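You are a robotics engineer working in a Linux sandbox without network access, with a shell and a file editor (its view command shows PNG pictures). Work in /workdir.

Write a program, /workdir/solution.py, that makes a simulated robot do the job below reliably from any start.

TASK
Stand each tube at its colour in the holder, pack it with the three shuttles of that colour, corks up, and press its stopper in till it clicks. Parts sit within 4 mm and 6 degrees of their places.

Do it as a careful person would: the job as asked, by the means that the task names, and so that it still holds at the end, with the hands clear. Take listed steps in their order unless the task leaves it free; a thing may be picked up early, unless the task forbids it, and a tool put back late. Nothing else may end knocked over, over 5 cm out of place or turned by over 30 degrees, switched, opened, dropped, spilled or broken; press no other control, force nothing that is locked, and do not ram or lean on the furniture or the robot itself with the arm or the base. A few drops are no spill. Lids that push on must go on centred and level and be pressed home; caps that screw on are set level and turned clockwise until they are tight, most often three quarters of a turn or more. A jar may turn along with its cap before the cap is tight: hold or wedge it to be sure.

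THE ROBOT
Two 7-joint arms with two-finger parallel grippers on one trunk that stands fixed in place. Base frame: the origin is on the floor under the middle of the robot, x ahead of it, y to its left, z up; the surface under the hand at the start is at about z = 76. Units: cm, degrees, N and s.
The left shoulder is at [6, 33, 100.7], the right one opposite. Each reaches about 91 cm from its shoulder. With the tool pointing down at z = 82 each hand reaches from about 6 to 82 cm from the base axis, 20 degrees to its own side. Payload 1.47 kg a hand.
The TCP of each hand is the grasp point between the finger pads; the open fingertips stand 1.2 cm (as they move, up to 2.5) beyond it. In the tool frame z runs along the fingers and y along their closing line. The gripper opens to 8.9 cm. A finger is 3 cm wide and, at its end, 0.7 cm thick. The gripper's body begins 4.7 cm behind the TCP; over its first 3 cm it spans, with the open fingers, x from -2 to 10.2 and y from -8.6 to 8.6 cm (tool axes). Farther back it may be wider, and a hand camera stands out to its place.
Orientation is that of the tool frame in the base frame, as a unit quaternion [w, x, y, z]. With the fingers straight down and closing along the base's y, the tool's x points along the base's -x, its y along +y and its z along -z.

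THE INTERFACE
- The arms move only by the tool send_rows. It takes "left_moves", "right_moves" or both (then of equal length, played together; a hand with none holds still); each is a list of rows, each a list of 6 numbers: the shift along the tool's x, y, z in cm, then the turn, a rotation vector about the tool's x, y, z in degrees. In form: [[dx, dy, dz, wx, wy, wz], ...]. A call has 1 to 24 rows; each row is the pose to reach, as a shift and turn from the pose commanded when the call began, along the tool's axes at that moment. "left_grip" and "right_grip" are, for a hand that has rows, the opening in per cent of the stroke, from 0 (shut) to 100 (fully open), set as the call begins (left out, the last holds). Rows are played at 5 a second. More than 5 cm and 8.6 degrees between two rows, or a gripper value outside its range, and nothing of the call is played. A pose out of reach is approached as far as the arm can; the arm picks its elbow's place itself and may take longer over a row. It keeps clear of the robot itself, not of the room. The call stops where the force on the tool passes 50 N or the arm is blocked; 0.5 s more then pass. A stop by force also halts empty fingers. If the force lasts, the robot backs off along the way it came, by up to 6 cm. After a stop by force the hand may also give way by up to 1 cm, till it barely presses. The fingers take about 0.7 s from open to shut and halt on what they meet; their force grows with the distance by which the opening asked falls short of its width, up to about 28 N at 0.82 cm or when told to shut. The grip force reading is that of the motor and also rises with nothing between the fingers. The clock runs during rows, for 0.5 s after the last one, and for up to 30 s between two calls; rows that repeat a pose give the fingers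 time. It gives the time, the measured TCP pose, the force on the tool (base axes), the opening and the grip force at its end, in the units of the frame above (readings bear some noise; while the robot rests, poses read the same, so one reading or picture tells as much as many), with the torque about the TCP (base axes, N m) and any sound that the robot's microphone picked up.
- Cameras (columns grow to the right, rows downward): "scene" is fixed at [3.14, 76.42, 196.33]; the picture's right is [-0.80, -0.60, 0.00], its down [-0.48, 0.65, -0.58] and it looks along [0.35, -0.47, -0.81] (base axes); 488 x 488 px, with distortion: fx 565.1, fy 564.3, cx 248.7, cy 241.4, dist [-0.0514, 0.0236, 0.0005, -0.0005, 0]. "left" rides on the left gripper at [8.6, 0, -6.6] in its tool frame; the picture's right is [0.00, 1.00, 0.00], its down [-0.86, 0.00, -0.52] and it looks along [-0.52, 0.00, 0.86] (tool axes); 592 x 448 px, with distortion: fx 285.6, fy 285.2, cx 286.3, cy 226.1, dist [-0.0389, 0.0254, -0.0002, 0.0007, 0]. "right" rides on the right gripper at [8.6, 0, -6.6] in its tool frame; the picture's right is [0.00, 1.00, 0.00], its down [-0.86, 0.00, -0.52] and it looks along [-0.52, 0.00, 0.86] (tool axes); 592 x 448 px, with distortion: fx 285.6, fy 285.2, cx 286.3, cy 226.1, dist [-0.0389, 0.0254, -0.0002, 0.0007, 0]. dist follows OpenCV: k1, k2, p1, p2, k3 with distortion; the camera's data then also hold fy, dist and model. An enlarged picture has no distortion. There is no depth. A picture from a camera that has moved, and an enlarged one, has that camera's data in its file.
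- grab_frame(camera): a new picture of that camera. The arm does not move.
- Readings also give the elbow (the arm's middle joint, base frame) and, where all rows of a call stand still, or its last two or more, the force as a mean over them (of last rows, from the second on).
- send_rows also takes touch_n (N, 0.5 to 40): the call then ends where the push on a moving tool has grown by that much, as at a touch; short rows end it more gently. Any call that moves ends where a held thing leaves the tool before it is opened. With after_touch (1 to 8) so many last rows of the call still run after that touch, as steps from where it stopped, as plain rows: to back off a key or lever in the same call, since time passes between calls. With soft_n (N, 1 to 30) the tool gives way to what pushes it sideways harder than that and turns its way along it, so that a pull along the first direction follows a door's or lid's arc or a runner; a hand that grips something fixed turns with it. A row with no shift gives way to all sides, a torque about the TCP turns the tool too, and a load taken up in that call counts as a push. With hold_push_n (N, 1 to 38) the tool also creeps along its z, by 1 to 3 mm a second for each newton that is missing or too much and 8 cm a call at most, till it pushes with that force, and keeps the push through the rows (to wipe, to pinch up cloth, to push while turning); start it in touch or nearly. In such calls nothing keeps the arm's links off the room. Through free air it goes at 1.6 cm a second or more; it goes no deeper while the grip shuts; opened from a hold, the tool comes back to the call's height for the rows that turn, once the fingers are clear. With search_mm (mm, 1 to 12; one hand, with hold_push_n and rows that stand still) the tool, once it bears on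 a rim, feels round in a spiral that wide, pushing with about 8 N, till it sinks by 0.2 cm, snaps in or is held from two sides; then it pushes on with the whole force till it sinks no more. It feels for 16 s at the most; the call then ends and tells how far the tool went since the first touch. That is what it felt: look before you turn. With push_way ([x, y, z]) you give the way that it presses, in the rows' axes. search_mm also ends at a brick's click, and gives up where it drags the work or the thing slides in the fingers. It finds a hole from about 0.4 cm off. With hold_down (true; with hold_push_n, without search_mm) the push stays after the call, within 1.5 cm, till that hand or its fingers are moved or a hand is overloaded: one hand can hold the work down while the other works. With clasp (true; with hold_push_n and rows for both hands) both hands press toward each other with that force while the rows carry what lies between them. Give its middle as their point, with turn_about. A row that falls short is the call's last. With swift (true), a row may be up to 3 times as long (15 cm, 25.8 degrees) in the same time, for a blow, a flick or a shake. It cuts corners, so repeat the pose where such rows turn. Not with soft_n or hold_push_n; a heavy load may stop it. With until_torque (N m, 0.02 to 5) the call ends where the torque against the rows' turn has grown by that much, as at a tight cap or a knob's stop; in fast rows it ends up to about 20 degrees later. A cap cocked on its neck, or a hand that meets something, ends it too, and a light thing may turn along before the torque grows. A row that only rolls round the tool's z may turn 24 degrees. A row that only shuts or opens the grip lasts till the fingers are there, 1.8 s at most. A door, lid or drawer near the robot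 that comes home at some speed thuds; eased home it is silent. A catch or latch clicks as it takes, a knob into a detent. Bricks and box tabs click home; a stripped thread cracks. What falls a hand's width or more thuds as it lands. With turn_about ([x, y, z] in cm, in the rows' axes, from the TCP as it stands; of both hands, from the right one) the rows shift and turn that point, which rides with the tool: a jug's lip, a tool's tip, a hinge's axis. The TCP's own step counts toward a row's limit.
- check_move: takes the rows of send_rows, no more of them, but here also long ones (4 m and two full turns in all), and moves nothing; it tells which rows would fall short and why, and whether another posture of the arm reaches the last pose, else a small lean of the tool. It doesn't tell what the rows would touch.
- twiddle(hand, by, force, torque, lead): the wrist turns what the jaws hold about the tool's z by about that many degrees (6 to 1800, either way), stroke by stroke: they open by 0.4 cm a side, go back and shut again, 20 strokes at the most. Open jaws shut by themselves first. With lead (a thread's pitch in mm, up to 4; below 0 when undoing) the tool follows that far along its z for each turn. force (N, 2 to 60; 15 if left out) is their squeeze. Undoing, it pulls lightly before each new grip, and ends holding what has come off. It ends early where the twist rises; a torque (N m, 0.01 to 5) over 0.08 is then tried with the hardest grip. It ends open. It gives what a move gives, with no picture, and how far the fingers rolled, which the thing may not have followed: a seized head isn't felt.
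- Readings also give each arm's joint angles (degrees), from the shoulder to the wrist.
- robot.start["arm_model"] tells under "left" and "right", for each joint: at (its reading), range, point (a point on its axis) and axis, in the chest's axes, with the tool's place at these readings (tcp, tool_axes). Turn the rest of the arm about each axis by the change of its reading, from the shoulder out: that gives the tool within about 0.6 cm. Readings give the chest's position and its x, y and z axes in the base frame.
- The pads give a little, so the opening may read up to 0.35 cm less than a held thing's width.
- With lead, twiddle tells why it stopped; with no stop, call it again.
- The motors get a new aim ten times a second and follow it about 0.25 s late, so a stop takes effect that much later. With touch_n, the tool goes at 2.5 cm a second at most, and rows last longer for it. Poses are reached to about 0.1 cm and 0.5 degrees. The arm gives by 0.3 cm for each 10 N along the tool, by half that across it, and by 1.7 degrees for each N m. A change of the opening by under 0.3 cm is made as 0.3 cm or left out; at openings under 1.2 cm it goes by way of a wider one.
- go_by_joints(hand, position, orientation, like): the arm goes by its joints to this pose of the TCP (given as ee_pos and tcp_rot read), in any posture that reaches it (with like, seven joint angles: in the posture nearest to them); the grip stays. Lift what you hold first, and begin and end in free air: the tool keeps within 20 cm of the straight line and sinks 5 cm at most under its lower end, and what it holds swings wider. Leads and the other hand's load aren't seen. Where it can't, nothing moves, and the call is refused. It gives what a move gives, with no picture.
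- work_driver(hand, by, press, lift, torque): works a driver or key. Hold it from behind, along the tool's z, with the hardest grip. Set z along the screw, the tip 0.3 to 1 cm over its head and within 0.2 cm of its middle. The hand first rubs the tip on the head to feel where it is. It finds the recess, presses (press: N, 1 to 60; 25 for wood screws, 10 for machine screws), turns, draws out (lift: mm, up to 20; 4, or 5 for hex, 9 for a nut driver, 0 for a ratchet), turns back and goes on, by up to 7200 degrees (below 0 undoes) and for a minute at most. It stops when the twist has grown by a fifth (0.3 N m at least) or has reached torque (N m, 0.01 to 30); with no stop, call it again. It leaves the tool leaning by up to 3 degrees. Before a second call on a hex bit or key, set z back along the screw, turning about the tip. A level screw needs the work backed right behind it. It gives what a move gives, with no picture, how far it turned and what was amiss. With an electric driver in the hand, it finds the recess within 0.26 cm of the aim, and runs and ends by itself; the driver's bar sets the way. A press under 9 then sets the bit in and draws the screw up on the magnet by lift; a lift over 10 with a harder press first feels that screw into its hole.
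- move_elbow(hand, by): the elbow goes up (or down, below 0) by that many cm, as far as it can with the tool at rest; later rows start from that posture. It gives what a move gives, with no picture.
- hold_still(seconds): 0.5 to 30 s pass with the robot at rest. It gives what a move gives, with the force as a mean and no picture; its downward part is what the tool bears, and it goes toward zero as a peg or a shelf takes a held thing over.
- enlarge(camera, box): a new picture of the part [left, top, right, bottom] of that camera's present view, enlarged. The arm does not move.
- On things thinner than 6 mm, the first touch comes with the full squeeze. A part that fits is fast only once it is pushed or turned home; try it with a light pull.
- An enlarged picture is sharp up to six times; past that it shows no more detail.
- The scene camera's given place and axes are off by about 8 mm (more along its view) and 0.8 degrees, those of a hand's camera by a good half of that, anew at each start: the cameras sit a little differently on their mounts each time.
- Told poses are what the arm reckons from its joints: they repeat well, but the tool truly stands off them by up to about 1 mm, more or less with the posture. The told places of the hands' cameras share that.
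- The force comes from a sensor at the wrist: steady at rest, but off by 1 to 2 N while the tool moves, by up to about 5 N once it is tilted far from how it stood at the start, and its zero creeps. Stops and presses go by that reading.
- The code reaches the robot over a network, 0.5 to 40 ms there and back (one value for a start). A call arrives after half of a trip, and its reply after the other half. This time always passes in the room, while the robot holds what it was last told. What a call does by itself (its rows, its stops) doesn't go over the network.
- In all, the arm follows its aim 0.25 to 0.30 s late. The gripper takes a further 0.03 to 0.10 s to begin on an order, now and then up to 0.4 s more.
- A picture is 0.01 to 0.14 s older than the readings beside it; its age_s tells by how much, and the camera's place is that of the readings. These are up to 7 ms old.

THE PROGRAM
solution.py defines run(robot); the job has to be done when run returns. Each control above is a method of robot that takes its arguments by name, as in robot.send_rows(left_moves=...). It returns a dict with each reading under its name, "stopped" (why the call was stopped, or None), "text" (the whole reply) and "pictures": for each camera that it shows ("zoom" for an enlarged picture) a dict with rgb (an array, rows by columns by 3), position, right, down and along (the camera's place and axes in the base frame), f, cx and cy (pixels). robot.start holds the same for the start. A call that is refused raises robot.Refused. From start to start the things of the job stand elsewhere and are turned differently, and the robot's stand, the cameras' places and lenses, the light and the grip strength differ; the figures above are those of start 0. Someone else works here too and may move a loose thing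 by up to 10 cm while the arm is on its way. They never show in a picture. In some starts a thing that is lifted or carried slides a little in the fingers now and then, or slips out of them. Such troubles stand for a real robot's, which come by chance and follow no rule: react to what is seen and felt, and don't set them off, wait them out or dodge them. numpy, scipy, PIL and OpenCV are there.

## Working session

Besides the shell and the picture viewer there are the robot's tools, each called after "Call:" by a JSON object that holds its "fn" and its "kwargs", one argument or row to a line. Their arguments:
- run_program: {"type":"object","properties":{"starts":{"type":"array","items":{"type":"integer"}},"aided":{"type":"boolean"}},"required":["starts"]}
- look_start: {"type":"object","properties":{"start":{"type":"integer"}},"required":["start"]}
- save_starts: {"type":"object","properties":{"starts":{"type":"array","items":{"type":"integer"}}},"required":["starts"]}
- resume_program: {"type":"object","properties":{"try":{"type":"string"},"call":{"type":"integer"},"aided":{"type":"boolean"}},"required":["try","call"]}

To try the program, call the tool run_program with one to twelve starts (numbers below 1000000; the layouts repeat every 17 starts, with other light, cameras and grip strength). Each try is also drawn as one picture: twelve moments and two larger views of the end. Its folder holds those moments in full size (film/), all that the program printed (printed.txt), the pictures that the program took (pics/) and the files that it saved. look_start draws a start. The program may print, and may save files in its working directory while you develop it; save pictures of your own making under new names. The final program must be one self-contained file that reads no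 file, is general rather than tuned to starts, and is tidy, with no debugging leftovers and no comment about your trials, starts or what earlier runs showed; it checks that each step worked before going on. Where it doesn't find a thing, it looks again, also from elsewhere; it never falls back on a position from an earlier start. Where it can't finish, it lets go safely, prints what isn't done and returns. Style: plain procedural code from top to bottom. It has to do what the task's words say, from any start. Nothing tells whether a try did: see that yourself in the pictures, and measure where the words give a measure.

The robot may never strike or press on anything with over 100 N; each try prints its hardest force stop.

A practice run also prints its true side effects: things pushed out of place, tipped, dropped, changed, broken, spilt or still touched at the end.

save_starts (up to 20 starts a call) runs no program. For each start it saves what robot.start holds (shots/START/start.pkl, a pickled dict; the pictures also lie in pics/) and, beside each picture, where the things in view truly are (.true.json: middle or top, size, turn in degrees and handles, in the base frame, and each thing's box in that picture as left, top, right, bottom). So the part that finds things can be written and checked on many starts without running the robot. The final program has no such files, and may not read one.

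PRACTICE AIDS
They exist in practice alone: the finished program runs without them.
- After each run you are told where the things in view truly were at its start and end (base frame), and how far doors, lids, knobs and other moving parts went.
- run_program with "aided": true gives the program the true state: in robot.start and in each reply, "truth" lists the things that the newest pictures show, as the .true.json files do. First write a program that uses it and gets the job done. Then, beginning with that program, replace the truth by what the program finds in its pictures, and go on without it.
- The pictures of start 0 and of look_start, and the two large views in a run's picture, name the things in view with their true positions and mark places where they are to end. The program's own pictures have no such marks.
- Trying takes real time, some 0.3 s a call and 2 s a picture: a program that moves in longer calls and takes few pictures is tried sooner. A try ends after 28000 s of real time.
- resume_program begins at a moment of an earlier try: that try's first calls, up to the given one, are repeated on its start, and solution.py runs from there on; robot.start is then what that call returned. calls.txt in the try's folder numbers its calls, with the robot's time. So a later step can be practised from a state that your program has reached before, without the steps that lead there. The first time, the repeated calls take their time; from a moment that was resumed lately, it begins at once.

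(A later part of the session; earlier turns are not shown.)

```bash
cd /workdir; cat src/a_head.py src/b_vision.py
```

```text
from itertools import product

import cv2
import numpy as np
from scipy.ndimage import maximum_filter
from scipy.optimize import least_squares
from scipy.spatial.transform import Rotation

UP = np.array([0.0, 0.0, 1.0])
TABLE, BOARD, HOLDER_TOP = 76.0, 76.8, 79.6
COLOURS = ("red", "green", "blue")

# Each part is a solid of revolution. Heights run along its axis from its origin: the middle of the
# tube's mouth, of the cork's dome, of the stopper's flange, of the socket's mouth. An outline is made
# of rings (height, radius, weight), walls (two heights and radii) and a dome (radius). A stopper that
# lies on its knob counts as a kind of its own, "upturned".
TUBE = [(-15.2, 3.5), (0, 3.5)]
SHUTTLE = [(-7.25, 3.02), (-1.0, 1.2), (-0.95, 1.26), (0.05, 1.26), (0.5, 1.16), (0.9, 0.89), (1.27, 0)]
STOPPER = [(-0.2, 3.5), (0, 3.5), (0.01, 1.18), (1.35, 1.18)]
SHAPES = {
    "rim": dict(profile=[(0, 3.5)], rings=[(0, 3.5, 1.0), (0, 3.2, 1.0)], walls=[], dome=0),
    "barrel": dict(profile=TUBE, rings=[(-15.2, 3.5, 0.7)], walls=[(-15.0, 3.5, -0.6, 3.5)], dome=0),
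    "cork": dict(profile=SHUTTLE, rings=[(0, 1.27, 0.5)], walls=[], dome=1.27),
    "skirt": dict(profile=SHUTTLE, walls=[(-6.6, 2.94, -3.0, 1.89)], dome=0,
                  rings=[(-7.25, 3.02, 1.0), (-3.03, 1.79, 0.4), (-2.65, 1.68, 0.25), (-2.05, 1.51, 0.25)]),
    "stopper": dict(profile=STOPPER, rings=[(0, 3.5, 1.0), (1.33, 1.17, 0.7), (0.02, 1.18, 0.3)],
                    walls=[(0.2, 1.18, 1.2, 1.18)], dome=0),
    "upturned": dict(profile=[(-1.7, 1.18), (-0.21, 1.18), (-0.2, 3.5), (0, 3.5), (0.01, 3.17), (0.8, 3.03)],
                     rings=[(0, 3.5, 1.0), (0.82, 3.03, 1.0)], walls=[], dome=0),
    "socket": dict(profile=[(0, 0)], rings=[(-0.1, 3.62, 1.0)], walls=[], dome=0),
}
PIECES = {"tube": ("rim", "barrel"), "shuttle": ("cork", "skirt"), "stopper": ("stopper", "stopper")}
for whole in ("tube", "shuttle"):
    top, rest = (SHAPES[piece] for piece in PIECES[whole])
    SHAPES[whole] = dict(rest, rings=top["rings"] + rest["rings"], dome=top["dome"])
FORMS = {"tube": ("tube",), "shuttle": ("shuttle",), "stopper": ("stopper", "upturned")}
FOOT = {"tube": 15.2, "shuttle": 7.4, "stopper": 1.0, "upturned": 1.7}
MARKS = {"tube": (3.5, 3.2), "rim": (3.5, 3.2), "shuttle": (1.3,), "stopper": (3.5,), "upturned": (3.5,),
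         "socket": (3.65,)}
SURE = {"tube": 0.45, "shuttle": 0.33, "stopper": 0.38, "upturned": 0.4, "socket": 0.52}
RIM = HOLDER_TOP - 2.4 + FOOT["tube"]
SEATED = {"tube": RIM, "shuttle": RIM + 0.8, "stopper": RIM + 0.2}
NESTING = 2.5
STACKED = BOARD + FOOT["shuttle"] + NESTING
LEVELS = {kind: [TABLE + foot, BOARD + foot] for kind, foot in FOOT.items()}
LEVELS.update(socket=[HOLDER_TOP], tube=LEVELS["tube"] + [RIM], shuttle=LEVELS["shuttle"] + [STACKED],
              stopper=LEVELS["stopper"] + [SEATED["stopper"]])
CORKS = [RIM - 14.8 + FOOT["shuttle"] + NESTING * layer for layer in range(3)]

# A part on its side: how its head may rest (height, slope of the axis), and the pattern that it shows
# from above (along the axis, aside of it, pale or coloured, weight).
STRIPE = -10.4
WIDTH = {"tube": 3.5, "shuttle": 1.27}
RESTS = {"tube": [(TABLE + 3.5, 0), (BOARD + 3.5, 0)],
         "shuttle": [(TABLE + 1.27, -14), (BOARD + 1.27, -11), (HOLDER_TOP + 1.27, 16)]}
PATTERN = {"tube": [(along, aside, 0, 0.5) for along in (-1, -4.4, -9.3, -11.5, -13, -14.5) for aside in (-2, 0, 2)]
           + [(STRIPE, aside, 1, 1) for aside in (-1, 0, 1)],
           "shuttle": [(-0.3, -0.4, 0, 1.5), (-0.3, 0.4, 0, 1.5), (0.7, 0, 1, 1), (-1.3, 0, 1, 0.5)]
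           + [(along, aside * along, 1, 0.4) for along in (-3.5, -5, -6.3) for aside in (-0.25, 0, 0.25)]}
PLAY = {"tube": (1.2, 0.8, 10, 3.3), "shuttle": (0.4, 0.4, 24, 6)}
PIVOT = {"tube": 7.6, "shuttle": 0.5}

SHOULDER = {"left": np.array([6, 33, 100.7]), "right": np.array([6, -33, 100.7])}
SIDE = {"left": 1, "right": -1}
SURVEY = [(42, 40, 110, 0, 20), (58, 44, 110, 30, 35), (64, 26, 110, -5, 30), (60, 4, 108, -20, 40),
          (48, 14, 110, -40, 25)]
MIDWAY = (48, 15, 110, 0, 20)
POSTURE = [-10, -30, 0, 135, 0, 55, 0]
CLEAR = 96.0
SWINGS = (35, -35, 60, -60, 90, -90)

# How each part is taken: the hand's usual pitch, the openings (%) round it as it stands, round it as it
# lies and in the grip, and its width.
GRIPS = {
    "tube": dict(pitch=20, wide=95, snug=95, shut=74, width=6.9),
    "shuttle": dict(pitch=33, wide=50, snug=40, shut=24, width=2.5),
    "stopper": dict(pitch=25, wide=48, shut=0, width=2.4),
    "upturned": dict(wide=95, snug=95, shut=74, width=6.9),
}
# Grips on a part that lies: the hand's pitch if the part were upright, and its origin's x and z in the tool frame.
LIFTS = {"tube": [(65, 2.1, -0.5), (50, 1.8, -1.0), (80, 2.3, 0.1), (88, 7.0, 0.3), (110, 11.3, 4.6)],
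         "shuttle": [(75, 0.3, 2.0), (89, -0.15, 1.9), (104, -0.3, 2.1), (120, -0.55, 1.9), (132, -0.7, 1.9)],
         "upturned": [(60, -0.6, 1.1)]}


class Setback(Exception):
    """A step didn't come out as it should."""


# ---------------------------------------------------------------- cameras

def unit(v):
    return v / np.maximum(np.linalg.norm(v, axis=-1, keepdims=True), 1e-9)


def at_height(place, height):
    return np.array([place[0], place[1], height])


def camera(picture, mount):
    """The camera that took a picture, with the mount's error (shift, turn) taken out."""
    u, _, vt = np.linalg.svd(np.column_stack([picture["right"], picture["down"], picture["along"]]))
    axes = u @ vt
    return dict(
        at=np.array(picture["position"]) + axes @ mount[:3],
        axes=axes @ Rotation.from_rotvec(mount[3:]).as_matrix(),
        focal=np.array([picture["f"], picture.get("fy", picture["f"])], float),
        middle=np.array([picture["cx"], picture["cy"]], float),
        dist=np.array(picture.get("dist", np.zeros(5)), float),
        rgb=picture["rgb"])


def project(view, points):
    q = (points - view["at"]) @ view["axes"]
    depth = np.maximum(q[..., 2], 1e-3)
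    x, y = np.clip(q[..., 0] / depth, -3, 3), np.clip(q[..., 1] / depth, -3, 3)
    k1, k2, p1, p2, k3 = view["dist"]
    r = x * x + y * y
    near = np.minimum(r, 2.5)
    gain = 1 + near * (k1 + near * (k2 + near * k3))
    u = x * gain + 2 * p1 * x * y + p2 * (r + 2 * x * x)
    v = y * gain + 2 * p2 * x * y + p1 * (r + 2 * y * y)
    return np.stack([u, v], -1) * view["focal"] + view["middle"]


def sample(image, pixels):
    """The image's values at these pixels; zero outside it."""
    flat = pixels.reshape(-1, 2).astype(np.float32)
    padded = np.pad(flat, ((0, -len(flat) % 256), (0, 0))).reshape(-1, 256, 2)
    values = cv2.remap(image, padded, None, cv2.INTER_LINEAR)
    return values.reshape(padded.shape[0] * 256, -1)[:len(flat)].reshape(pixels.shape[:-1] + image.shape[2:])


def slopes(rgb, blur):
    smooth = cv2.GaussianBlur(rgb.astype(np.float32), (0, 0), blur)
    return cv2.Scharr(smooth, cv2.CV_32F, 1, 0, scale=1 / 32), cv2.Scharr(smooth, cv2.CV_32F, 0, 1, scale=1 / 32)


def edge_field(rgb, blur):
    """Per pixel: the edge's energy along twice its direction (two values), and in all. It is measured
    against the grain and against gradual shading."""
    gx, gy = slopes(rgb, blur)
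    xx, yy, xy = (gx * gx).sum(2), (gy * gy).sum(2), (gx * gy).sum(2)
    grain = (0.035 * cv2.GaussianBlur(rgb.astype(np.float32).mean(2), (0, 0), 4) + 1.2) ** 2 / blur ** 2
    shading = 2 * np.square(slopes(rgb, 6 * blur)).sum((0, 3))
    return np.dstack([xx - yy, 2 * xy, xx + yy]) / (grain + shading)[..., None]


def finger_reach(opening):
    return 1.2 + np.sqrt(5.5 ** 2 - (opening / 2 - 0.9) ** 2) - 4.2


def finger_boxes(opening):
    """The fingers and their links as boxes (low corner, high corner) in the tool frame."""
    tip, face = finger_reach(opening), opening / 2
    boxes = [((-1.5, face, tip - 3.8), (1.5, face + 0.7, tip)),
             ((-0.8, face, tip - 5.0), (0.8, face + 1.4, tip - 1.2)),
             ((-1.5, face, tip - 6.0), (1.5, face + 2.2, tip - 3.8)),
             ((-1.0, face, -6.0), (1.0, face + 4.6, tip - 5.0))]
    return boxes + [((a[0], -b[1], a[2]), (b[0], -a[1], b[2])) for a, b in boxes]


def box_points(low, high, pitch):
    steps = [np.linspace(a, b, int(np.ceil((b - a) / pitch)) + 1) for a, b in zip(low, high)]
    return np.stack(np.meshgrid(*steps), -1).reshape(-1, 3)


def make_view(picture, mount, tcp, frame, opening):
    """A camera with its edge fields and, per pixel, how far it sees before the hand is in the way."""
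    view = dict(camera(picture, mount), tcp=tcp, frame=frame)
    sees = np.full(view["rgb"].shape[:2], 200, np.float32)
    slices = []
    for low, high in finger_boxes(opening) + [((-2, -5, -5.5), (3, 5, -4.5))]:
        for z in np.linspace(low[2], high[2], 7)[:-1]:
            points = tcp + box_points((*low[:2], z), (*high[:2], z + (high[2] - low[2]) / 6), 1.5) @ frame.T
            slices.append((np.linalg.norm(points - view["at"], axis=1).min(), project(view, points)))
    for distance, pixels in sorted(slices, key=lambda piece: -piece[0]):
        cv2.fillConvexPoly(sees, cv2.convexHull(np.round(pixels).astype(np.int32)), float(distance + 0.4))
    margin = 2 * int(view["focal"][0] / 110) + 1
    view["sees"] = cv2.erode(sees, np.ones((margin, margin)), borderValue=0)
    view["edges"] = edge_field(view["rgb"], 1.0)
    blurred = edge_field(view["rgb"], view["focal"][0] / 150)
    for name, field in (("fine", view["edges"]), ("coarse", blurred)):
        view[name] = field[..., :2] / (field[..., 2:] + 1)
    return view


def in_sight(view, points, pixels):
    return sample(view["sees"], pixels) > np.linalg.norm(points - view["at"], axis=-1)


def calibrate(pictures):
    """The mount's error that makes the table's pattern agree between these pictures, or None."""
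    sift, spots = cv2.SIFT_create(1500, contrastThreshold=0.02), []
    for picture in pictures:
        view = camera(picture, np.zeros(6))
        keys, marks = sift.detectAndCompute(cv2.cvtColor(view["rgb"], cv2.COLOR_RGB2GRAY), None)
        if len(keys) < 20:
            continue
        (fx, fy), (cx, cy) = view["focal"], view["middle"]
        pixels = np.array([key.pt for key in keys]).reshape(-1, 1, 2) - 0.25
        flat = cv2.undistortPoints(pixels, np.array([[fx, 0, cx], [0, fy, cy], [0, 0, 1]]), view["dist"])
        spots.append((picture, np.c_[flat[:, 0], np.ones(len(keys))], marks))

    def on_table(picture, rays, mount):
        view = camera(picture, mount)
        rays = rays @ view["axes"].T
        return view["at"][:2] + rays[:, :2] * (TABLE - view["at"][2]) / rays[:, 2:]

    pairs = []
    for i, (first, rays_a, marks_a) in enumerate(spots):
        for second, rays_b, marks_b in spots[:i]:
            matches = cv2.BFMatcher().knnMatch(marks_a, marks_b, k=2)
            matches = [m for m, rival in matches if m.distance < 0.75 * rival.distance]
            a, b = rays_a[[m.queryIdx for m in matches]], rays_b[[m.trainIdx for m in matches]]
            gap = on_table(first, a, np.zeros(6)) - on_table(second, b, np.zeros(6))
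            close = np.linalg.norm(gap, axis=1) < 2.5
            if close.sum() >= 20:
                flat = cv2.findHomography(a[close, :2], b[close, :2], cv2.RANSAC, 0.0035)[1][:, 0] > 0
                pairs.append((first, a[close][flat], second, b[close][flat]))
    if len(pairs) < 4:
        return None

    def gaps(mount):
        parts = [on_table(p, a, mount) - on_table(q, b, mount) for p, a, q, b in pairs]
        return np.concatenate(parts).ravel() * 38 / (38 - mount[2])

    return least_squares(gaps, np.zeros(6), loss="soft_l1", f_scale=0.05).x


# ---------------------------------------------------------------- outlines

def outline(kind, view, places, axes, density=1.0):
    """For each pose: points on the part's outline, their tangents and weights (zero where hidden)."""
    shape = SHAPES[kind]
    rise = ((view["at"] - places) * axes).sum(1, keepdims=True)
    out = view["at"] - places - rise * axes + 1e-4
    off = np.linalg.norm(out, axis=1, keepdims=True)
    local = np.stack([out / off, np.cross(axes, out / off), axes], 1)
    pieces = []

    def add(point, tangent, weight):
        columns = np.broadcast_arrays(*point, *tangent, weight, off)
        pieces.append(np.stack(columns[:7], -1))

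    for height, radius, weight in shape["rings"]:
        t = np.linspace(0, 2 * np.pi, int(density * (20 + 8 * radius)), endpoint=False)
        add((radius * np.cos(t), radius * np.sin(t), height), (-np.sin(t), np.cos(t), 0), weight)
    for h1, r1, h2, r2 in shape["walls"]:
        slope = (r2 - r1) / (h2 - h1)
        cos = (r1 + slope * (rise - h1)) / off
        height = np.linspace(h1, h2, int(density * min(2 + 2 * (h2 - h1), 14)))
        radius = r1 + slope * (height - h1)
        for side in (-1, 1):
            sin = side * np.sqrt(np.maximum(1 - cos ** 2, 0))
            add((radius * cos, radius * sin, height), (slope * cos, slope * sin, 1),
                np.clip(2 - 2 * abs(cos), 0, 1))
    if shape["dome"]:
        far = np.hypot(off, rise)
        lift, wide = shape["dome"] ** 2 / far, shape["dome"] * np.sqrt(1 - (shape["dome"] / far) ** 2)
        vx, vz = off / far, rise / far
        t = np.linspace(0, 2 * np.pi, int(density * 40), endpoint=False)
        height = lift * vz + wide * vx * np.cos(t)
        add((lift * vx - wide * vz * np.cos(t), wide * np.sin(t), height),
            (vz * np.sin(t), np.cos(t), -vx * np.sin(t)), 1.0 * (height > -0.05))
    points, tangents, weights = np.split(np.concatenate(pieces, 1), [3, 6], -1)
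    sight = unit(np.stack([off, 0 * off, rise], -1) - points)
    path = points[:, :, None] + sight[:, :, None] * np.array([0.15, 0.4, 1, 2, 4, 6, 7, 8, 12])[:, None]
    solid = np.interp(path[..., 2], *np.transpose(shape["profile"]), left=0, right=0)
    hidden = (np.hypot(path[..., 0], path[..., 1]) < solid - 0.02).any(2)
    # What shows right beside the head's edge would only be taken for that edge.
    passing = points - sight * points[..., 2:] / np.maximum(sight[..., 2:], 0.1)
    beside = np.linalg.norm(passing, axis=-1) < np.interp(0, *np.transpose(shape["profile"])) + 0.25
    length = np.linalg.norm(np.cross(unit(tangents), sight), axis=-1)
    weights = weights[..., 0] * length * ~(hidden | beside & (points[..., 2] < -0.5))
    return places[:, None] + points @ local, tangents @ local, weights


def across(view, points, tangents):
    """Pixels of outline points and twice the direction across the outline there, as (cos, sin)."""
    pixels = project(view, points)
    tx, ty = np.moveaxis(unit(project(view, points + 0.02 * tangents) - pixels), -1, 0)
    return pixels, np.stack([ty * ty - tx * tx, -2 * tx * ty], -1)


def tally(kind, views, places, axes, scale):
    """For each pose: how much of the outline follows edges in the pictures, and how much is in sight."""
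    places, axes = np.broadcast_arrays(np.atleast_2d(places), np.atleast_2d(axes))
    density = 1.0 if scale == "fine" else 0.5
    total, seen = 0, 0
    for view in views:
        points, tangents, weights = outline(kind, view, places, axes, density)
        pixels, normal = across(view, points, tangents)
        weights = weights * in_sight(view, points, pixels) / density
        total = total + (weights * (sample(view[scale], pixels) * normal).sum(-1)).sum(1)
        seen = seen + weights.sum(1)
    return total, seen


def agreement(kind, views, place, axis):
    """How well the pictures' edges follow the outline, from about 0 (chance) to 1."""
    total, seen = tally(kind, views, place, axis, "fine")
    return float(total[0] / (seen[0] + 8))


def evidence(kind, views, places, axes, scale="fine"):
    """For each pose: what speaks for it. An outline that is hidden counts neither for nor against."""
    total, seen = tally(kind, views, places, axes, scale)
    return total - 0.25 * seen


def refine(kind, views, place, axis, spread, reach=0.3, frame=np.eye(3)):
    """Fits a pose to the edges near its outline. Spread: how far it may be off along and about
    the frame's axes (three in cm, three in degrees)."""
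    place, axis = np.array(place, float), np.array(axis, float)
    stiff = np.kron(np.eye(2), frame.T) / (np.array(spread) * np.repeat([1, np.pi / 180], 3))[:, None]
    moved, steps = np.zeros(6), np.linspace(-1, 1, 25)
    for width in np.geomspace(reach, 0.08, 6):
        rows, gaps, trust = [], [], []
        for view in views:
            points, tangents, weights = (v[0] for v in outline(kind, view, place[None], axis[None], 2))
            sight = points - view["at"]
            pixel = np.linalg.norm(sight, axis=1) / view["focal"][0]
            normal = unit(np.cross(sight, tangents))
            span = np.maximum(1.5 * width, 2.5 * pixel)
            pixels = project(view, points[:, None] + (span[:, None] * steps)[..., None] * normal[:, None])
            energy = (sample(view["edges"], pixels)[..., :2] * across(view, points, tangents)[1][:, None]).sum(-1)
            before, here, after = energy[:, :-4], energy[:, 2:-2], energy[:, 4:]
            peak = (here >= energy[:, 1:-3]) & (here >= energy[:, 3:-1]) & (here > 0.1)
            merit = peak * np.sqrt(abs(here) / (abs(here) + 6)) * np.exp(-2 * steps[2:-2] ** 2)
            best = np.arange(len(points)), merit.argmax(1)
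            bend = np.maximum(2 * here[best] - before[best] - after[best], 1e-6)
            gaps.append(span * (steps[2:-2][best[1]] + np.clip((after[best] - before[best]) / bend, -1, 1) / 12))
            rows.append(np.c_[normal, np.cross(points - place, normal)])
            strong = peak[best] * abs(here[best]) / (abs(here[best]) + 1)
            trust.append(weights * strong * in_sight(view, points, pixels[:, 12]) / (0.1 ** 2 + (2 * pixel) ** 2))
        rows, gaps, trust = map(np.concatenate, (rows, gaps, trust))
        step = np.zeros(6)
        for _ in range(4):
            weight = trust / (1 + ((gaps - rows @ step) / (0.5 * width)) ** 2) ** 2
            step = np.linalg.solve((rows.T * weight) @ rows + stiff.T @ stiff,
                                   (rows.T * weight) @ gaps - stiff.T @ stiff @ moved)
        moved += step
        place, axis = place + step[:3], Rotation.from_rotvec(step[3:]).apply(axis)
    return place, axis


def ring_map(views, middle, half, radii, pitch=0.125):
    """Over a level square: how well the edges follow rings of these radii round each spot."""
    x, y = (m + np.arange(-h, h + pitch / 2, pitch) for m, h in zip(middle, np.broadcast_to(half, 2) + radii[0]))
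    spots = np.stack(np.broadcast_arrays(x[None], y[:, None], middle[2]), -1)
    n = int(radii[0] / pitch) + 3
    kx, ky = np.meshgrid(*[np.arange(-n, n + 1) * pitch] * 2)
    r = np.hypot(kx, ky) + 1e-6
    ring = sum(np.exp(-0.5 * ((r - radius) / 0.09) ** 2) for radius in radii)
    ring /= ring.sum()
    total, seen = 0, 0
    for view in views:
        pixels = project(view, spots)
        free = np.float32(in_sight(view, spots, pixels) & (unit(view["at"] - spots)[..., 2] > 0.6))
        if free.any():
            field = edge_field(sample(view["rgb"], pixels), 1.0)
            field = field[..., :2] * (free / (field[..., 2] + 1))[..., None]
            total = total + cv2.filter2D(field[..., 0], -1, ring * (kx * kx - ky * ky) / r ** 2)
            total = total + cv2.filter2D(field[..., 1], -1, ring * 2 * kx * ky / r ** 2)
            seen = seen + cv2.filter2D(free, -1, ring)
    score = np.zeros(spots.shape[:2]) + total / (seen + 0.5)
    edge = int(radii[0] / pitch)
    return spots[edge:-edge, edge:-edge], score[edge:-edge, edge:-edge]


def ring_peaks(views, middle, half, radii, count):
    spots, score = ring_map(views, middle, half, radii)
    peaks = (score == maximum_filter(score, 13)) & (score > 0.08)
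    order = np.argsort(-score[peaks])[:count]
    return spots[peaks][order], score[peaks][order]
```

```bash
cd /workdir; cat src/c_find.py
```

```text
# ---------------------------------------------------------------- finding the parts

def square_to(axis):
    first = unit(np.cross(axis, [0.31, 0.95, 0.07]))
    return first, np.cross(axis, first)


def fan(axis, widest, step):
    """Directions up to so many degrees off an axis, about a step apart."""
    first, second = square_to(axis)
    found = [np.array([axis], float)]
    for tilt in np.radians(np.arange(step, widest + 0.1, step)):
        t = np.linspace(0, 2 * np.pi, max(int(360 * np.sin(tilt) / step), 1), endpoint=False)[:, None]
        found.append(np.cos(tilt) * axis + np.sin(tilt) * (np.cos(t) * first + np.sin(t) * second))
    return np.concatenate(found)


def lean(axis, towards=UP):
    return np.degrees(np.arccos(np.clip(axis @ towards, -1, 1)))


def lies(part):
    return lean(part["axis"]) > 45 or part["kind"] == "upturned"


def looks(view, points):
    """Of each point in a grid: whether it shows red, green, blue or pale, and whether it shows at all."""
    pixels = project(view, points)
    rgb = (sample(view["rgb"], pixels).astype(np.float32) + 2) / 257
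    hue, vivid, bright = np.moveaxis(cv2.cvtColor(rgb, cv2.COLOR_RGB2HSV), -1, 0)
    return np.array([((hue < 12) | (hue > 335)) & (vivid > 0.42), (abs(hue - 122) < 62) & (vivid > 0.2),
                     (abs(hue - 240) < 35) & (vivid > 0.28), (vivid < 0.35) & (bright > 0.15),
                     bright > 0]) * np.float32(in_sight(view, points, pixels))


def shares(views, place, axis, low, high):
    """Of a strip of a part's surface, given by its two edges (height, radius): the shares that
    look red, green, blue and pale."""
    first, second = square_to(axis)
    t = np.linspace(0, 2 * np.pi, 36, endpoint=False)[:, None]
    out = np.cos(t) * first + np.sin(t) * second
    strip = np.linspace(low, high, 5)
    points = place + strip[:, :1, None] * axis + strip[:, 1:, None] * out
    normals = unit((high[0] - low[0]) * out + (low[1] - high[1]) * axis)
    sums = np.zeros(5)
    for view in views:
        sight = view["at"] - points
        weight = np.maximum((unit(sight) * normals).sum(-1) - 0.15, 0) / np.linalg.norm(sight, axis=-1)
        sums += (weight * view["focal"][0] * looks(view, points)).sum((1, 2))
    return sums[:4] / (sums[4] + 1e-6)


def surface_of(kind, views, place, axis):
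    """The colour of a part at this pose, and how like such a part its surface looks (0.3 to 1)."""
    if kind == "tube":
        tint = shares(views, place, axis, (-5, 3.5), (-1, 3.5))
        surface = 1 - shares(views, place, axis, (0, 3.42), (0, 3.28))[:3].sum()
    elif kind == "shuttle":
        tint = shares(views, place, axis, (-0.75, 1.28), (-0.25, 1.28))
        surface = shares(views, place, axis, (0.7, 1.07), (1.2, 0.4))[3]
    elif kind == "socket":
        tint = shares(views, place, axis, (-2.4, 2.5), (-2.4, 0.5))
        surface = 2 * tint[:3].max()
    else:
        tint = np.zeros(4)
        surface = shares(views, place, axis, (0, 3.2), (0, 1.0))[3]
    second, first = np.sort(tint[:3])[1:]
    return COLOURS[tint[:3].argmax()] if first > max(0.15, 2 * second) else None, min(1.0, 0.3 + surface)


def judge(kind, views, place, axis):
    """A part at this pose, with its colour and a score from its outline and its surface together."""
    colour, likeness = surface_of(kind, views, place, axis)
    return dict(kind=kind, place=place, axis=axis, colour=colour, score=agreement(kind, views, place, axis) * likeness)


def best_fit(kind, views, places, axes, spread, frame=np.eye(3), tries=3):
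    """Tries these poses, fits the few best that differ, and gives the fit that the edges bear out best."""
    places, axes = (v.reshape(-1, 3) for v in np.broadcast_arrays(places, axes))
    scores, fits = evidence(kind, views, places, axes, "coarse"), []
    for _ in range(min(tries, len(scores))):
        i = scores.argmax()
        fits.append(refine(kind, views, places[i], axes[i], spread, 0.15, frame))
        scores[np.linalg.norm(places - places[i], axis=1) + 7 * np.linalg.norm(axes - axes[i], axis=1) < 0.3] = -1e9
    return max(fits, key=lambda pose: evidence(kind, views, *pose)[0])


def fit_level(kind, views, spot, half):
    """The best place of an upright part or a mouth whose height is about known."""
    places = spot + box_points((-half, -half, 0), (half, half, 0), 0.08)
    return best_fit(kind, views, places, UP, (0.2, 0.2, 0.15, 0.05, 0.05, 1))[0]


def find_mouth(kind, views, spot):
    """The place of a socket's mouth or a tube's rim that is near this spot and at its height."""
    peaks = ring_peaks(views, spot, 2.0, MARKS[kind], 1)[0]
    fits = [fit_level(kind, views, start, 0.48) for start in (spot, *peaks)]
    mouth = max(fits, key=lambda place: evidence(kind, views, place, UP)[0])
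    if agreement(kind, views, mouth, UP) < 0.3:
        raise Setback(f"the {kind} isn't where it should be")
    return at_height(mouth, spot[2])


def facing(views, spot, count=5):
    """The views that show a spot best."""
    patch = spot + box_points((-2, -2, 0), (2, 2, 0), 2)
    worth = [in_sight(view, patch, project(view, patch)).mean() * max(unit(view["at"] - spot)[2] - 0.5, 0)
             for view in views]
    return [views[i] for i in np.argsort(worth)[::-1][:count] if worth[i] > 0.03]


def fit_standing(kind, views, spot):
    """The best pose of a part near this spot. It may stand level, or lean on a board's edge."""
    sight = np.mean([(view["at"] - spot) / (view["at"] - spot)[2] for view in views], 0)
    levels = [height - spot[2] for height in LEVELS[kind] if abs(height - spot[2]) < 2]
    fits = [(fit_level(kind, views, spot + level * sight, 0.32), UP) for level in levels]
    margins = [0] * len(fits)
    if kind in ("shuttle", "stopper"):
        (head, body), step = PIECES[kind], 1.5 if kind == "shuttle" else 4
        for level in (-0.7, -0.2, 0.3):
            places = spot + level * sight + box_points((-0.3, -0.3, 0), (0.3, 0.3, 0), 0.1)
            place = best_fit(head, views, places, UP, (0.2, 0.2, 0.15, 0.1, 0.1, 1), tries=1)[0]
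            pose = best_fit(body, views, place, fan(UP, 24, step), (0.1, 0.1, 0.1, step, step, 1), tries=1)
            fits.append(refine(kind, views, *pose, (0.1, 0.1, 0.1, 1, 1, 1), 0.1))
            margins.append(2 * len(views) ** 0.5)
    if kind == "upturned":
        places = spot + box_points((-0.9, -0.9, -0.4), (0.9, 0.9, 0), 0.4)
        fits.append(best_fit(kind, views, places[:, None], fan(UP, 36, 9), (0.3, 0.3, 0.3, 5, 5, 5)))
        margins.append(2 * len(views) ** 0.5)
    best = np.argmax([evidence(kind, views, *pose)[0] - margin for pose, margin in zip(fits, margins)])
    return judge(kind, views, *fits[best])


def find_standing(kind, views, middle, half, count):
    """The standing parts of a kind in a level square, the surest first."""
    spots, scores = ring_peaks(views, middle, half, MARKS[kind], 5 * count)
    tries = [(score, spot, facing(views, spot)) for spot, score in zip(spots, scores)]
    tries.sort(key=lambda one: -one[0] * surface_of(kind, one[2], one[1], UP)[1])
    found = [fit_standing(kind, near, spot) for _, spot, near in tries[:count] if near]
    return distinct([part for part in found if part["score"] > SURE[kind]])


def fit_lying(kind, views, place, axis):
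    """The best pose of a part that lies on its side about so."""
    aside = unit(np.cross(UP, axis))
    own = np.column_stack([np.cross(aside, axis), aside, axis])
    (wide, long, widest, step), middle = PLAY[kind], place - PIVOT[kind] * axis
    for share in (1, 0.4):
        axes = fan(axis, share * widest, share * step)[:, None]
        middles = middle + share * box_points((-0.4, -wide, -long), (0.4, wide, long), 0.4) @ own.T
        place, axis = best_fit(kind, views, middles + PIVOT[kind] * axes, axes, (0.3, 0.3, 0.3, 3, 3, 3), tries=2)
        middle = place - PIVOT[kind] * axis
    if kind == "tube":
        ends = [(place, axis), (place - FOOT[kind] * axis, -axis)]
        place, axis = max(ends, key=lambda pose: shares(views, *pose, (STRIPE - 0.15, 3.5), (STRIPE + 0.15, 3.5))[3])
    return judge(kind, views, place, axis)


def find_lying(kind, colour, views, middle, half, count):
    """The parts of a kind and colour that lie on their sides in a level square, the surest first."""
    x, y = (m + np.arange(-h, h, 0.25) for m, h in zip(middle, half))
    cells = np.stack(np.meshgrid(np.arange(len(x)), np.arange(len(y))), -1)
    turns = np.radians(np.arange(0, 360, 7.5))
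    ways, tries = np.c_[np.cos(turns), np.sin(turns)], []
    for height, slope in RESTS[kind]:
        spots = np.stack(np.broadcast_arrays(x[None], y[:, None], height + 0.95 * WIDTH[kind]), -1)
        tints = sum(looks(view, spots) * (unit(view["at"] - spots)[..., 2] > 0.55) for view in views)
        tints = np.float32(np.log(0.15 + tints[[COLOURS.index(colour), 3]] / (tints[4] + 0.3)))
        tints = [cv2.GaussianBlur(tint, (0, 0), 0.7) + 2 for tint in tints]
        scores = np.array([sum(weight * sample(tints[pale], cells + 4 * (along * way + aside * way[::-1] * [-1, 1]))
                               for along, aside, pale, weight in PATTERN[kind]) for way in ways])
        peaks = (scores == maximum_filter(scores, 15, mode="wrap")) & (scores > 0.5 * scores.max())
        for way, row, column in np.argwhere(peaks):
            axis = unit(np.r_[ways[way], np.tan(np.radians(slope))])
            tries.append((scores[way, row, column], np.array([x[column], y[row], height]), axis))
    tries.sort(key=lambda one: -one[0])
    tries = [(facing(views, spot - PIVOT[kind] * axis, 4), spot, axis) for _, spot, axis in tries[:count]]
    found = [fit_lying(kind, *one) for one in tries if one[0]]
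    return distinct([part for part in found if part["score"] > SURE[kind] and part["colour"] == colour])


def distinct(parts):
    kept = []
    for part in sorted(parts, key=lambda part: -part["score"]):
        room = 2.0 if part["kind"] == "shuttle" else 5.0
        if all(np.linalg.norm(part["place"] - other["place"]) > room for other in kept):
            kept.append(part)
    return kept


def blot_out(view, kind, place, axis):
    """The view without what this part covers."""
    first, second = square_to(axis)
    t = np.linspace(0, 2 * np.pi, 36)[:, None]
    points = [place + h * axis + (r + 0.1) * (np.cos(t) * first + np.sin(t) * second)
              for h, r in SHAPES[kind]["profile"]]
    sees = view["sees"].copy()
    cv2.fillConvexPoly(sees, cv2.convexHull(project(view, np.concatenate(points)).astype(np.int32)), 0)
    return dict(view, sees=sees)


def from_hand(view):
    """The view in the tool's frame."""
    return dict(view, at=view["frame"].T @ (view["at"] - view["tcp"]), axes=view["frame"].T @ view["axes"])


def fit_held(kind, views, held):
    """A part's pose in the tool frame, and its score. It may have slid or swung between the pads."""
    views, (place, axis), (head, body) = [from_hand(view) for view in views], held, PIECES[kind]
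    own = np.column_stack([np.cross([0, 1, 0], axis), [0, 1, 0], axis])

    def likelier(piece, stayed, moved):
        gain = evidence(piece, views, *moved)[0] - evidence(piece, views, *stayed)[0]
        return moved if gain > 3 * len(views) ** 0.5 else stayed

    spread = (0.15, 0.15, 0.1, 0.1, 0.1, 1)
    places = place + box_points((-0.75, -0.15, -0.9), (0.75, 0.15, 0.45), 0.15) @ own.T
    place, axis = likelier(head, refine(head, views, place, axis, spread, 0.2, own),
                           best_fit(head, views, places, axis, spread, own))
    spread = (0.01, 0.01, 0.01, 1, 1, 1)
    axes = fan(axis, *{"tube": (12, 0.5), "shuttle": (30, 1), "stopper": (21, 3)}[kind])
    axes = axes[abs(axes[:, 1]) < (0.27 if kind == "shuttle" else 0.02)]
    place, axis = likelier(body, refine(body, views, place, axis, spread, 0.15, own),
                           best_fit(body, views, place, axes, spread, own, 6))
    return (place, axis), min(agreement(head, views, place, axis), agreement(kind, views, place, axis))


def count_corks(views, mouth):
    """How many shuttles a tube holds, from how deep the top cork is; 0 if no cork shows."""
    places = [fit_level("cork", views, np.array([mouth[0], mouth[1], height]), 0.48) for height in CORKS]
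    scores = [agreement("cork", views, place, UP) for place in places]
    return 1 + int(np.argmax(scores)) if max(scores) > 0.3 else 0
```

```bash
cd /workdir; cat src/d_motion.py
```

```text
# ---------------------------------------------------------------- moving an arm

def hand_frame(heading, pitch):
    """The tool's axes with the fingers pitched forward from straight down and the camera ahead."""
    return Rotation.from_euler("ZY", [heading, -pitch], degrees=True).as_matrix() * [1, -1, -1]


def bearing(arm, place):
    off = place - SHOULDER[arm["hand"]]
    return np.degrees(np.arctan2(off[1], off[0]))


def turn_onto(start, goal):
    """The least turn that takes one direction to another."""
    return Rotation.from_rotvec(unit(np.cross(start, goal)) * np.radians(lean(start, goal))).as_matrix()


def reading(arm, name):
    return arm["reply"][arm["hand"] + "_" + name]


def measured(arm):
    frame = Rotation.from_quat(np.roll(reading(arm, "tcp_rot"), -1)).as_matrix()
    return np.array(reading(arm, "ee_pos"), float), frame


def wrist_of(arm, tcp, frame):
    """About where the wrist is, from the shoulder."""
    along = frame[:, 2]
    out = tcp - 24.7 * along - SHOULDER[arm["hand"]]
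    return out - 7.6 * unit(out - (out @ along) * along)


def path_through(arm, poses, step, rest):
    """Poses a step apart on the straight ways through these, each of which is held for some rows."""
    path, (at, axes) = [], arm["aim"]
    for place, frame in poses:
        twist = Rotation.from_matrix(axes.T @ frame).as_rotvec()
        count = int(np.ceil(max(np.linalg.norm(place - at) / step, np.linalg.norm(twist) / 0.14, 1)))
        for share in np.minimum(np.arange(1, count + rest + 1) / count, 1):
            path.append((at + share * (place - at), axes @ Rotation.from_rotvec(share * twist).as_matrix()))
        at, axes = place, frame
    return path


def play(arm, path, grip=None, **options):
    """Plays a path in one call. Tells whether it ended at a touch."""
    at, axes = arm["aim"]
    options[arm["hand"] + "_moves"] = [
        (axes.T @ (place - at)).tolist() + Rotation.from_matrix(axes.T @ frame).as_rotvec(degrees=True).tolist()
        for place, frame in path]
    if grip is not None:
        options[arm["hand"] + "_grip"] = grip
    arm["reply"] = arm["robot"].send_rows(**options)
    stopped, (place, frame) = arm["reply"]["stopped"], measured(arm)
    if stopped and "touch_n" in options and "row's line" in stopped:
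        arm["aim"] = place, axes
        return True
    if stopped or np.linalg.norm(place - path[-1][0]) > 0.8 + 0.12 * np.linalg.norm(reading(arm, "contact_force")):
        arm["aim"] = place, frame
        raise Setback(stopped or "the arm fell short of its aim")
    arm["aim"] = path[-1]
    return False


def move(arm, *poses, step=3.0, rest=1, **options):
    """A short move through these poses."""
    return play(arm, path_through(arm, poses, step, rest), **options)


def glide(arm, *poses, grip=None):
    """A long move through these poses, in legs. The elbow drifts sideways on the way, where it might
    meet a wall, so it is brought back up between them."""
    path = path_through(arm, poses, 4.5, 1)
    for leg in np.array_split(np.arange(len(path)), int(np.ceil(len(path) / 5))):
        play(arm, [path[i] for i in leg], grip)
        aside = unit(np.cross(UP, wrist_of(arm, *arm["aim"])))
        if abs((reading(arm, "elbow") - SHOULDER[arm["hand"]]) @ aside) > 3:
            arm["reply"] = arm["robot"].move_elbow(hand=arm["hand"], by=20)
            arm["aim"] = measured(arm)


def shift(arm, by, **options):
    return move(arm, (arm["aim"][0] + by, arm["aim"][1]), **options)


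def squeeze(arm, grip):
    move(arm, arm["aim"], grip=grip, rest=3)


def travel(arm, place, frame, hang=3.5, grip=None):
    """Up, across and down to a pose, with what hangs so far under the TCP clear of the tubes. The
    way across keeps to the near side of the table."""
    (start, axes), height = arm["aim"], CLEAR + hang
    poses = [(at_height(start, height), axes)] if start[2] < height - 1 else []
    if abs(place[1] - start[1]) > 12 and abs(place[0] - start[0]) > 4:
        near, far = sorted([start, place], key=lambda p: p[0])
        twist = Rotation.from_matrix(axes.T @ frame).as_rotvec() * (0.2 if far is start else 0.8)
        corner = np.array([near[0], far[1], max(height, (start[2] + place[2]) / 2)])
        poses.append((corner, axes @ Rotation.from_rotvec(twist).as_matrix()))
    if place[2] < height:
        poses.append((at_height(place, height), frame))
    glide(arm, *poses, (place, frame), grip=grip)


def survey_pose(arm, station, aside=(0, 0)):
    x, y, z, heading, pitch = station
    side = SIDE[arm["hand"]]
    return np.array([x + aside[0], (y + aside[1]) * side, z], float), hand_frame(heading * side, pitch)


def unwind(arm, place, frame):
    """Goes by the joints to a pose, with the elbow up and the wrist unwound."""
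    turn = np.roll(Rotation.from_matrix(frame).as_quat(), 1)
    arm["reply"] = arm["robot"].go_by_joints(hand=arm["hand"], position=place.tolist(), orientation=turn.tolist(),
                                             like=POSTURE)
    arm["aim"] = measured(arm) if arm["reply"]["stopped"] else (place, frame)
    if arm["reply"]["stopped"]:
        raise Setback(arm["reply"]["stopped"])


def park(arm):
    """Goes to the arm's parking place. There it unwinds the joints if straight moves have wound them up."""
    place, frame = survey_pose(arm, SURVEY[0])
    travel(arm, place, frame)
    if max(abs(angle) for angle in reading(arm, "joint angles")[2::2]) > 25 or reading(arm, "joint angles")[5] < 0:
        unwind(arm, place, frame)


def unfold(robot, hand):
    """Brings an arm from its start to its parking place, with the camera ahead of the fingers."""
    arm = dict(robot=robot, hand=hand, reply=robot.start, mount=None, held=None)
    arm["aim"] = tcp, frame = measured(arm)
    place, turned = survey_pose(arm, SURVEY[0])
    move(arm, (at_height(tcp, place[2]), frame), (place, frame), step=4.5, grip=100)
    unwind(arm, place, turned)
    squeeze(arm, 15)
    tcp, frame = measured(arm)
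    lens = camera(robot.grab_frame(camera=hand)["pictures"][hand], np.zeros(6))
    arm["lens"] = dict(lens, at=frame.T @ (lens["at"] - tcp), axes=frame.T @ lens["axes"])
    return arm


def take_picture(arm, spots=None, room=0.0):
    """A picture with the tool's pose and opening; enlarged round these spots if there are any."""
    if spots is None:
        picture = arm["robot"].grab_frame(camera=arm["hand"])["pictures"][arm["hand"]]
    else:
        tcp, frame = arm["aim"]
        points = np.concatenate([spot + box_points((-room, -room, 0), (room, room, 0), room) for spot in spots])
        pixels = project(arm["lens"], (points - tcp) @ frame)
        size = np.array(arm["lens"]["rgb"].shape[1::-1])
        half = np.minimum(max(np.ptp(pixels, axis=0).max() / 2 + 10, 80), size / 2).astype(int)
        middle = np.clip((pixels.min(0) + pixels.max(0)) / 2, half, size - half).astype(int)
        box = np.r_[middle - half, middle + half].tolist()
        picture = arm["robot"].enlarge(camera=arm["hand"], box=box)["pictures"]["zoom"]
    frame = camera(picture, np.zeros(6))["axes"] @ arm["lens"]["axes"].T
    return picture, picture["position"] - frame @ arm["lens"]["at"], frame, reading(arm, "opening")


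def look(arm, *spots, room=4.5):
    picture, *tool = take_picture(arm, spots, room)
    return make_view(picture, arm["mount"], *tool)


# ---------------------------------------------------------------- choosing the hand's pose

def strain(arm, tcp, frame):
    """The cost of a pose: none well inside the arm's range, with the wrist bent and not rolled far;
    endless out of reach."""
    along, out = frame[:, 2], wrist_of(arm, tcp, frame)
    far = np.linalg.norm(out)
    if not 22 < far < 63.3:
        return np.inf
    slope = np.arcsin(out[2] / far) - np.arccos((346 + far ** 2) / (70.2 * far)) - 0.22
    ahead = unit(out * [1, 1, 0])
    forearm = np.cos(slope) * ahead + np.sin(slope) * UP
    down, aside = along @ (np.sin(slope) * ahead - np.cos(slope) * UP), along @ np.cross(UP, ahead)
    roll = np.degrees(abs(np.arctan2([aside, forearm @ frame[:, 1]], [down, forearm @ frame[:, 0]]))).max()
    return (0.7 * max(far - 59, 0) + 8 * max(0.3 - np.hypot(max(down, 0), aside), 0) + (max(roll - 100, 0) / 18) ** 2
            + 0.1 * max(out[1] * SIDE[arm["hand"]], 0))


def hand_points(opening):
    boxes = finger_boxes(opening)
    boxes += [((-2, -5, -14), (3, 5, -4.5)), ((-5.3, -1.8, -11.7), (-2, 1.8, -8.2)),
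              ((3, -2.5, -9.7), (10.8, 2.5, -6.5)), ((-4.5, -4.5, -30), (4.5, 4.5, -14))]
    return np.concatenate([box_points(low, high, 1.6) for low, high in boxes])


def misses(job, part):
    """How often the part at this place was tried."""
    return sum(np.linalg.norm(part["place"] - place) < 1 for place in job["misses"])


def obstacles(job, leave_out=None):
    """What stands on the table, as upright cylinders: x, y, radius, top. What is left out takes with it
    what it stands on."""
    sockets, found = list(job["sockets"].values()), [(0, 0, 0, 0)]
    for socket, along, aside in product(sockets, *[np.linspace(-3.6, 3.6, 4)] * 2):
        row = unit(sockets[-1] - sockets[0])
        found.append((*(socket + along * row + aside * np.cross(UP, row))[:2], 1.7, HOLDER_TOP))
    for part in job["parts"]:
        if leave_out is None or np.linalg.norm((part["place"] - leave_out["place"])[:2]) > 2:
            profile = np.array(SHAPES[part["kind"]]["profile"])
            for height in np.linspace(profile[0, 0], profile[-1, 0], 8):
                middle, radius = part["place"] + height * part["axis"], np.interp(height, *profile.T)
                found.append((*middle[:2], radius, middle[2] + radius * np.hypot(*part["axis"][:2])))
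    return np.array(found)


def clearance(points, cylinders):
    aside = np.hypot(points[:, :1] - cylinders[:, 0], points[:, 1:2] - cylinders[:, 1]) - cylinders[:, 2]
    return np.maximum(aside, points[:, 2:] - cylinders[:, 3]).min()


def grip_offset(kind, pitch):
    """Where the part's origin and axis lie in the tool frame when it is taken at this pitch."""
    frame = hand_frame(0, pitch)
    if kind == "tube":
        return frame.T @ [0, 0, 0.8], frame.T @ UP
    corner = np.array([-1.5 * np.sign(pitch), 0, 2.5])
    return corner + frame.T @ [0.3 * np.sign(pitch), 0, 0.95 if kind == "shuttle" else -0.25], frame.T @ UP


def hand_pose(held, place, axis, heading):
    """The tool's pose that has a held part at this place, with the fingers along this heading."""
    pitch = np.degrees(np.arctan2(held[1][0], -held[1][2]))
    frame = hand_frame(heading, pitch)
    frame = turn_onto(UP, axis) @ turn_onto(frame @ held[1], UP) @ frame
    return place - frame @ held[0], frame


def best_heading(job, arm, kind, held, place, axis, leave_out):
    """The heading at which the hand reaches a place with most room round it, and what it costs."""
    hand = hand_points(GRIPS[kind]["wide"] * 0.089)
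    cylinders = obstacles(job, leave_out)
    cylinders = cylinders[np.linalg.norm(cylinders[:, :2] - place[:2], axis=1) < 32]
    best = np.inf, None
    for swing in (0, 12, -12, 24, -24, 36, -36, 50, -50, 65, -65):
        heading, cost = bearing(arm, place) + swing, abs(swing) / 30
        tcp, frame = hand_pose(held, place, axis, heading)
        high = np.array([tcp[0], tcp[1], max(CLEAR + FOOT[kind] + 1, tcp[2] + 9)])
        cost += max(strain(arm, spot, frame) for spot in (tcp, high, high - 8 * unit(frame[:, 0] * [1, 1, 0])))
        if cost < best[0]:
            room = clearance(tcp + hand @ frame.T, cylinders) if len(cylinders) else np.inf
            if room > 0.1:
                best = min(best, (cost + 3 * max(1.2 - room, 0) ** 2, heading))
    return best


def plan_grip(job, part, goal, leave_out):
    """The arm, the part's pose in its hand and the headings for taking it and for putting it at the goal."""
    kind, plans = part["kind"], []
    for arm in job["arms"]:
        for change in (0, 5, -5, 10, -10, 15, 20, -15):
            held = grip_offset(kind, GRIPS[kind]["pitch"] + change)
            cost = abs(change) / 8 + max(-SIDE[arm["hand"]] * part["place"][1], 0) / 3
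            if all(cost < plan[0] for plan in plans):
                taking = best_heading(job, arm, kind, held, part["place"], part["axis"], part)
                putting = best_heading(job, arm, kind, held, goal, UP, leave_out)
                plans.append((cost + taking[0] + putting[0], arm, held, taking[1]))
    cost, *plan = min(plans, key=lambda plan: plan[0])
    if np.isinf(cost):
        raise Setback(f"no hand can take the {kind} to its place")
    return plan


def lift_offset(pitch, x, z):
    return np.array([x, 0, z]), hand_frame(0, pitch).T @ UP


def cramp(job, points, cylinders, edge):
    """The cost of too little room round these points. The instruction card leans back behind the holder,
    no nearer than this edge."""
    room = clearance(points, cylinders)
    card = max(np.mean([place[0] for place in job["sockets"].values()]) + 17, edge[0])
    beyond = (points[:, 0] - card - 0.58 * (points[:, 2] - TABLE)).max()
    return 3 * max(1.2 - room, 0) ** 2 + 3 * max(beyond, 0) if room > 0.1 else np.inf


def plan_put(job, arm, part, held):
    """The cost of putting down a part that was taken lying, the hand's pose for it, and the part then.
    It is stood up if the grip allows, else laid so that the usual grip will."""
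    kind, cylinders, best = part["kind"], obstacles(job, part), (np.inf, None, None)
    hand, usual = hand_points(GRIPS[kind]["wide"] * 0.089), lift_offset(*LIFTS[kind][0])
    tilts = (0, 16) if lean(held[1], usual[1]) < 1 else (0, 16, 90 - RESTS[kind][0][1])
    for spot, tilt, swing in product(job["spare"], tilts, SWINGS):
        laid, azimuth = tilt > 45, bearing(arm, spot) + swing
        heading = azimuth - 180 * np.sign(swing) * (laid and held[1][0] < 0)
        axis = -hand_frame(azimuth, -tilt)[:, 2]
        sinks = min(height * axis[2] - radius * np.hypot(*axis[:2]) for height, radius in SHAPES[kind]["profile"])
        place = at_height(spot + FOOT[kind] / 2 * axis, spot[2] - sinks)
        poses = [hand_pose(held, place, axis, heading)] + ([hand_pose(usual, place, axis, azimuth)] if laid else [])
        cost = tilt / 11 + (max(lean(poses[0][1][:, 2], -UP) - 70, 0) / 7) ** 2
        cost += sum(strain(arm, tcp, frame) + strain(arm, at_height(tcp, CLEAR + 12), frame) for tcp, frame in poses)
        if cost < best[0] and abs(heading) < 165 and clearance(spot[None], cylinders) > (FOOT[kind] if laid else 5):
            points = np.concatenate([tcp + hand @ frame.T for tcp, frame in poses])
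            cost += cramp(job, points, cylinders, spot) + 2 * max(BOARD + 3 - points[:, 2].min(), 0) ** 2 * (not laid)
            if not laid:
                place, axis = place + FOOT[kind] * (UP - axis) * [1, 1, 0], UP
            if cost < best[0]:
                best = cost, poses[0], dict(part, place=place, axis=axis)
    return best


def plan_tip(job, arm, part, held):
    """The same for an upturned stopper: it is let go just over the board, turned so far that it tips over."""
    hand, cylinders, plans = hand_points(GRIPS["upturned"]["wide"] * 0.089), obstacles(job, part), [(np.inf,) * 3]
    for spot, swing in product(job["spare"], SWINGS):
        frame = hand_frame(bearing(arm, spot) + swing, -55 * np.sign(held[1][0]))
        tcp = spot + (0.8 - (hand @ frame.T)[:, 2].min()) * UP
        cost = strain(arm, tcp, frame) + strain(arm, at_height(tcp, CLEAR + 12), frame)
        if clearance(spot[None], cylinders) > 7:
            plans.append((cost + cramp(job, tcp + hand @ frame.T, cylinders, spot), (tcp, frame),
                          dict(part, kind="stopper", place=spot + FOOT["stopper"] * UP, axis=UP)))
    return min(plans, key=lambda plan: plan[0])


def plan_lift(job, part):
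    """For a part that lies: the arm, the part's pose in its hand, the heading for taking it, the hand's
    pose for putting it down and the part then. After a miss the choice is shuffled."""
    kind, place, axis, plans = part["kind"], part["place"], part["axis"], [(np.inf,)]
    hand, cylinders = hand_points(GRIPS[kind]["snug"] * 0.089), obstacles(job, part)
    edge = max((place + height * axis + [0.58 * radius, 0, 0] for height, radius in SHAPES[kind]["profile"]),
               key=lambda point: point[0])
    missed = misses(job, part) - 1
    shuffle = np.random.default_rng(missed)
    for arm, (pitch, x, z), flip in product(job["arms"], LIFTS[kind], (1, -1)):
        held, takings = lift_offset(flip * pitch, flip * x, z), [(np.inf, None)]
        ahead = np.degrees(np.arctan2(flip * axis[1], flip * axis[0]))
        for roll in range(-168, 181, 12) if kind == "upturned" else range(-36, 37, 12):
            tcp, frame = hand_pose(held, place, axis, ahead + roll)
            points = tcp + hand @ frame.T
            if frame[1, 1] < 0.96 and points[:, 2].min() > TABLE + 0.1:
                cost = max(strain(arm, spot, frame) for spot in (tcp, at_height(tcp, CLEAR + 3.5)))
                cost += 3 * abs(frame[2, 1]) + max(-SIDE[arm["hand"]] * place[1], 0) / 6 + 5 * missed * shuffle.random()
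                takings.append((cost + cramp(job, points, cylinders, edge), ahead + roll))
        cost, heading = min(takings, key=lambda taking: taking[0])
        if cost < min(plan[0] for plan in plans):
            more, putting, put = (plan_tip if kind == "upturned" else plan_put)(job, arm, part, held)
            plans.append((cost + more, arm, held, heading, putting, put))
    cost, *plan = min(plans, key=lambda plan: plan[0])
    if np.isinf(cost):
        raise Setback(f"no hand can take the fallen {kind}")
    return plan
```

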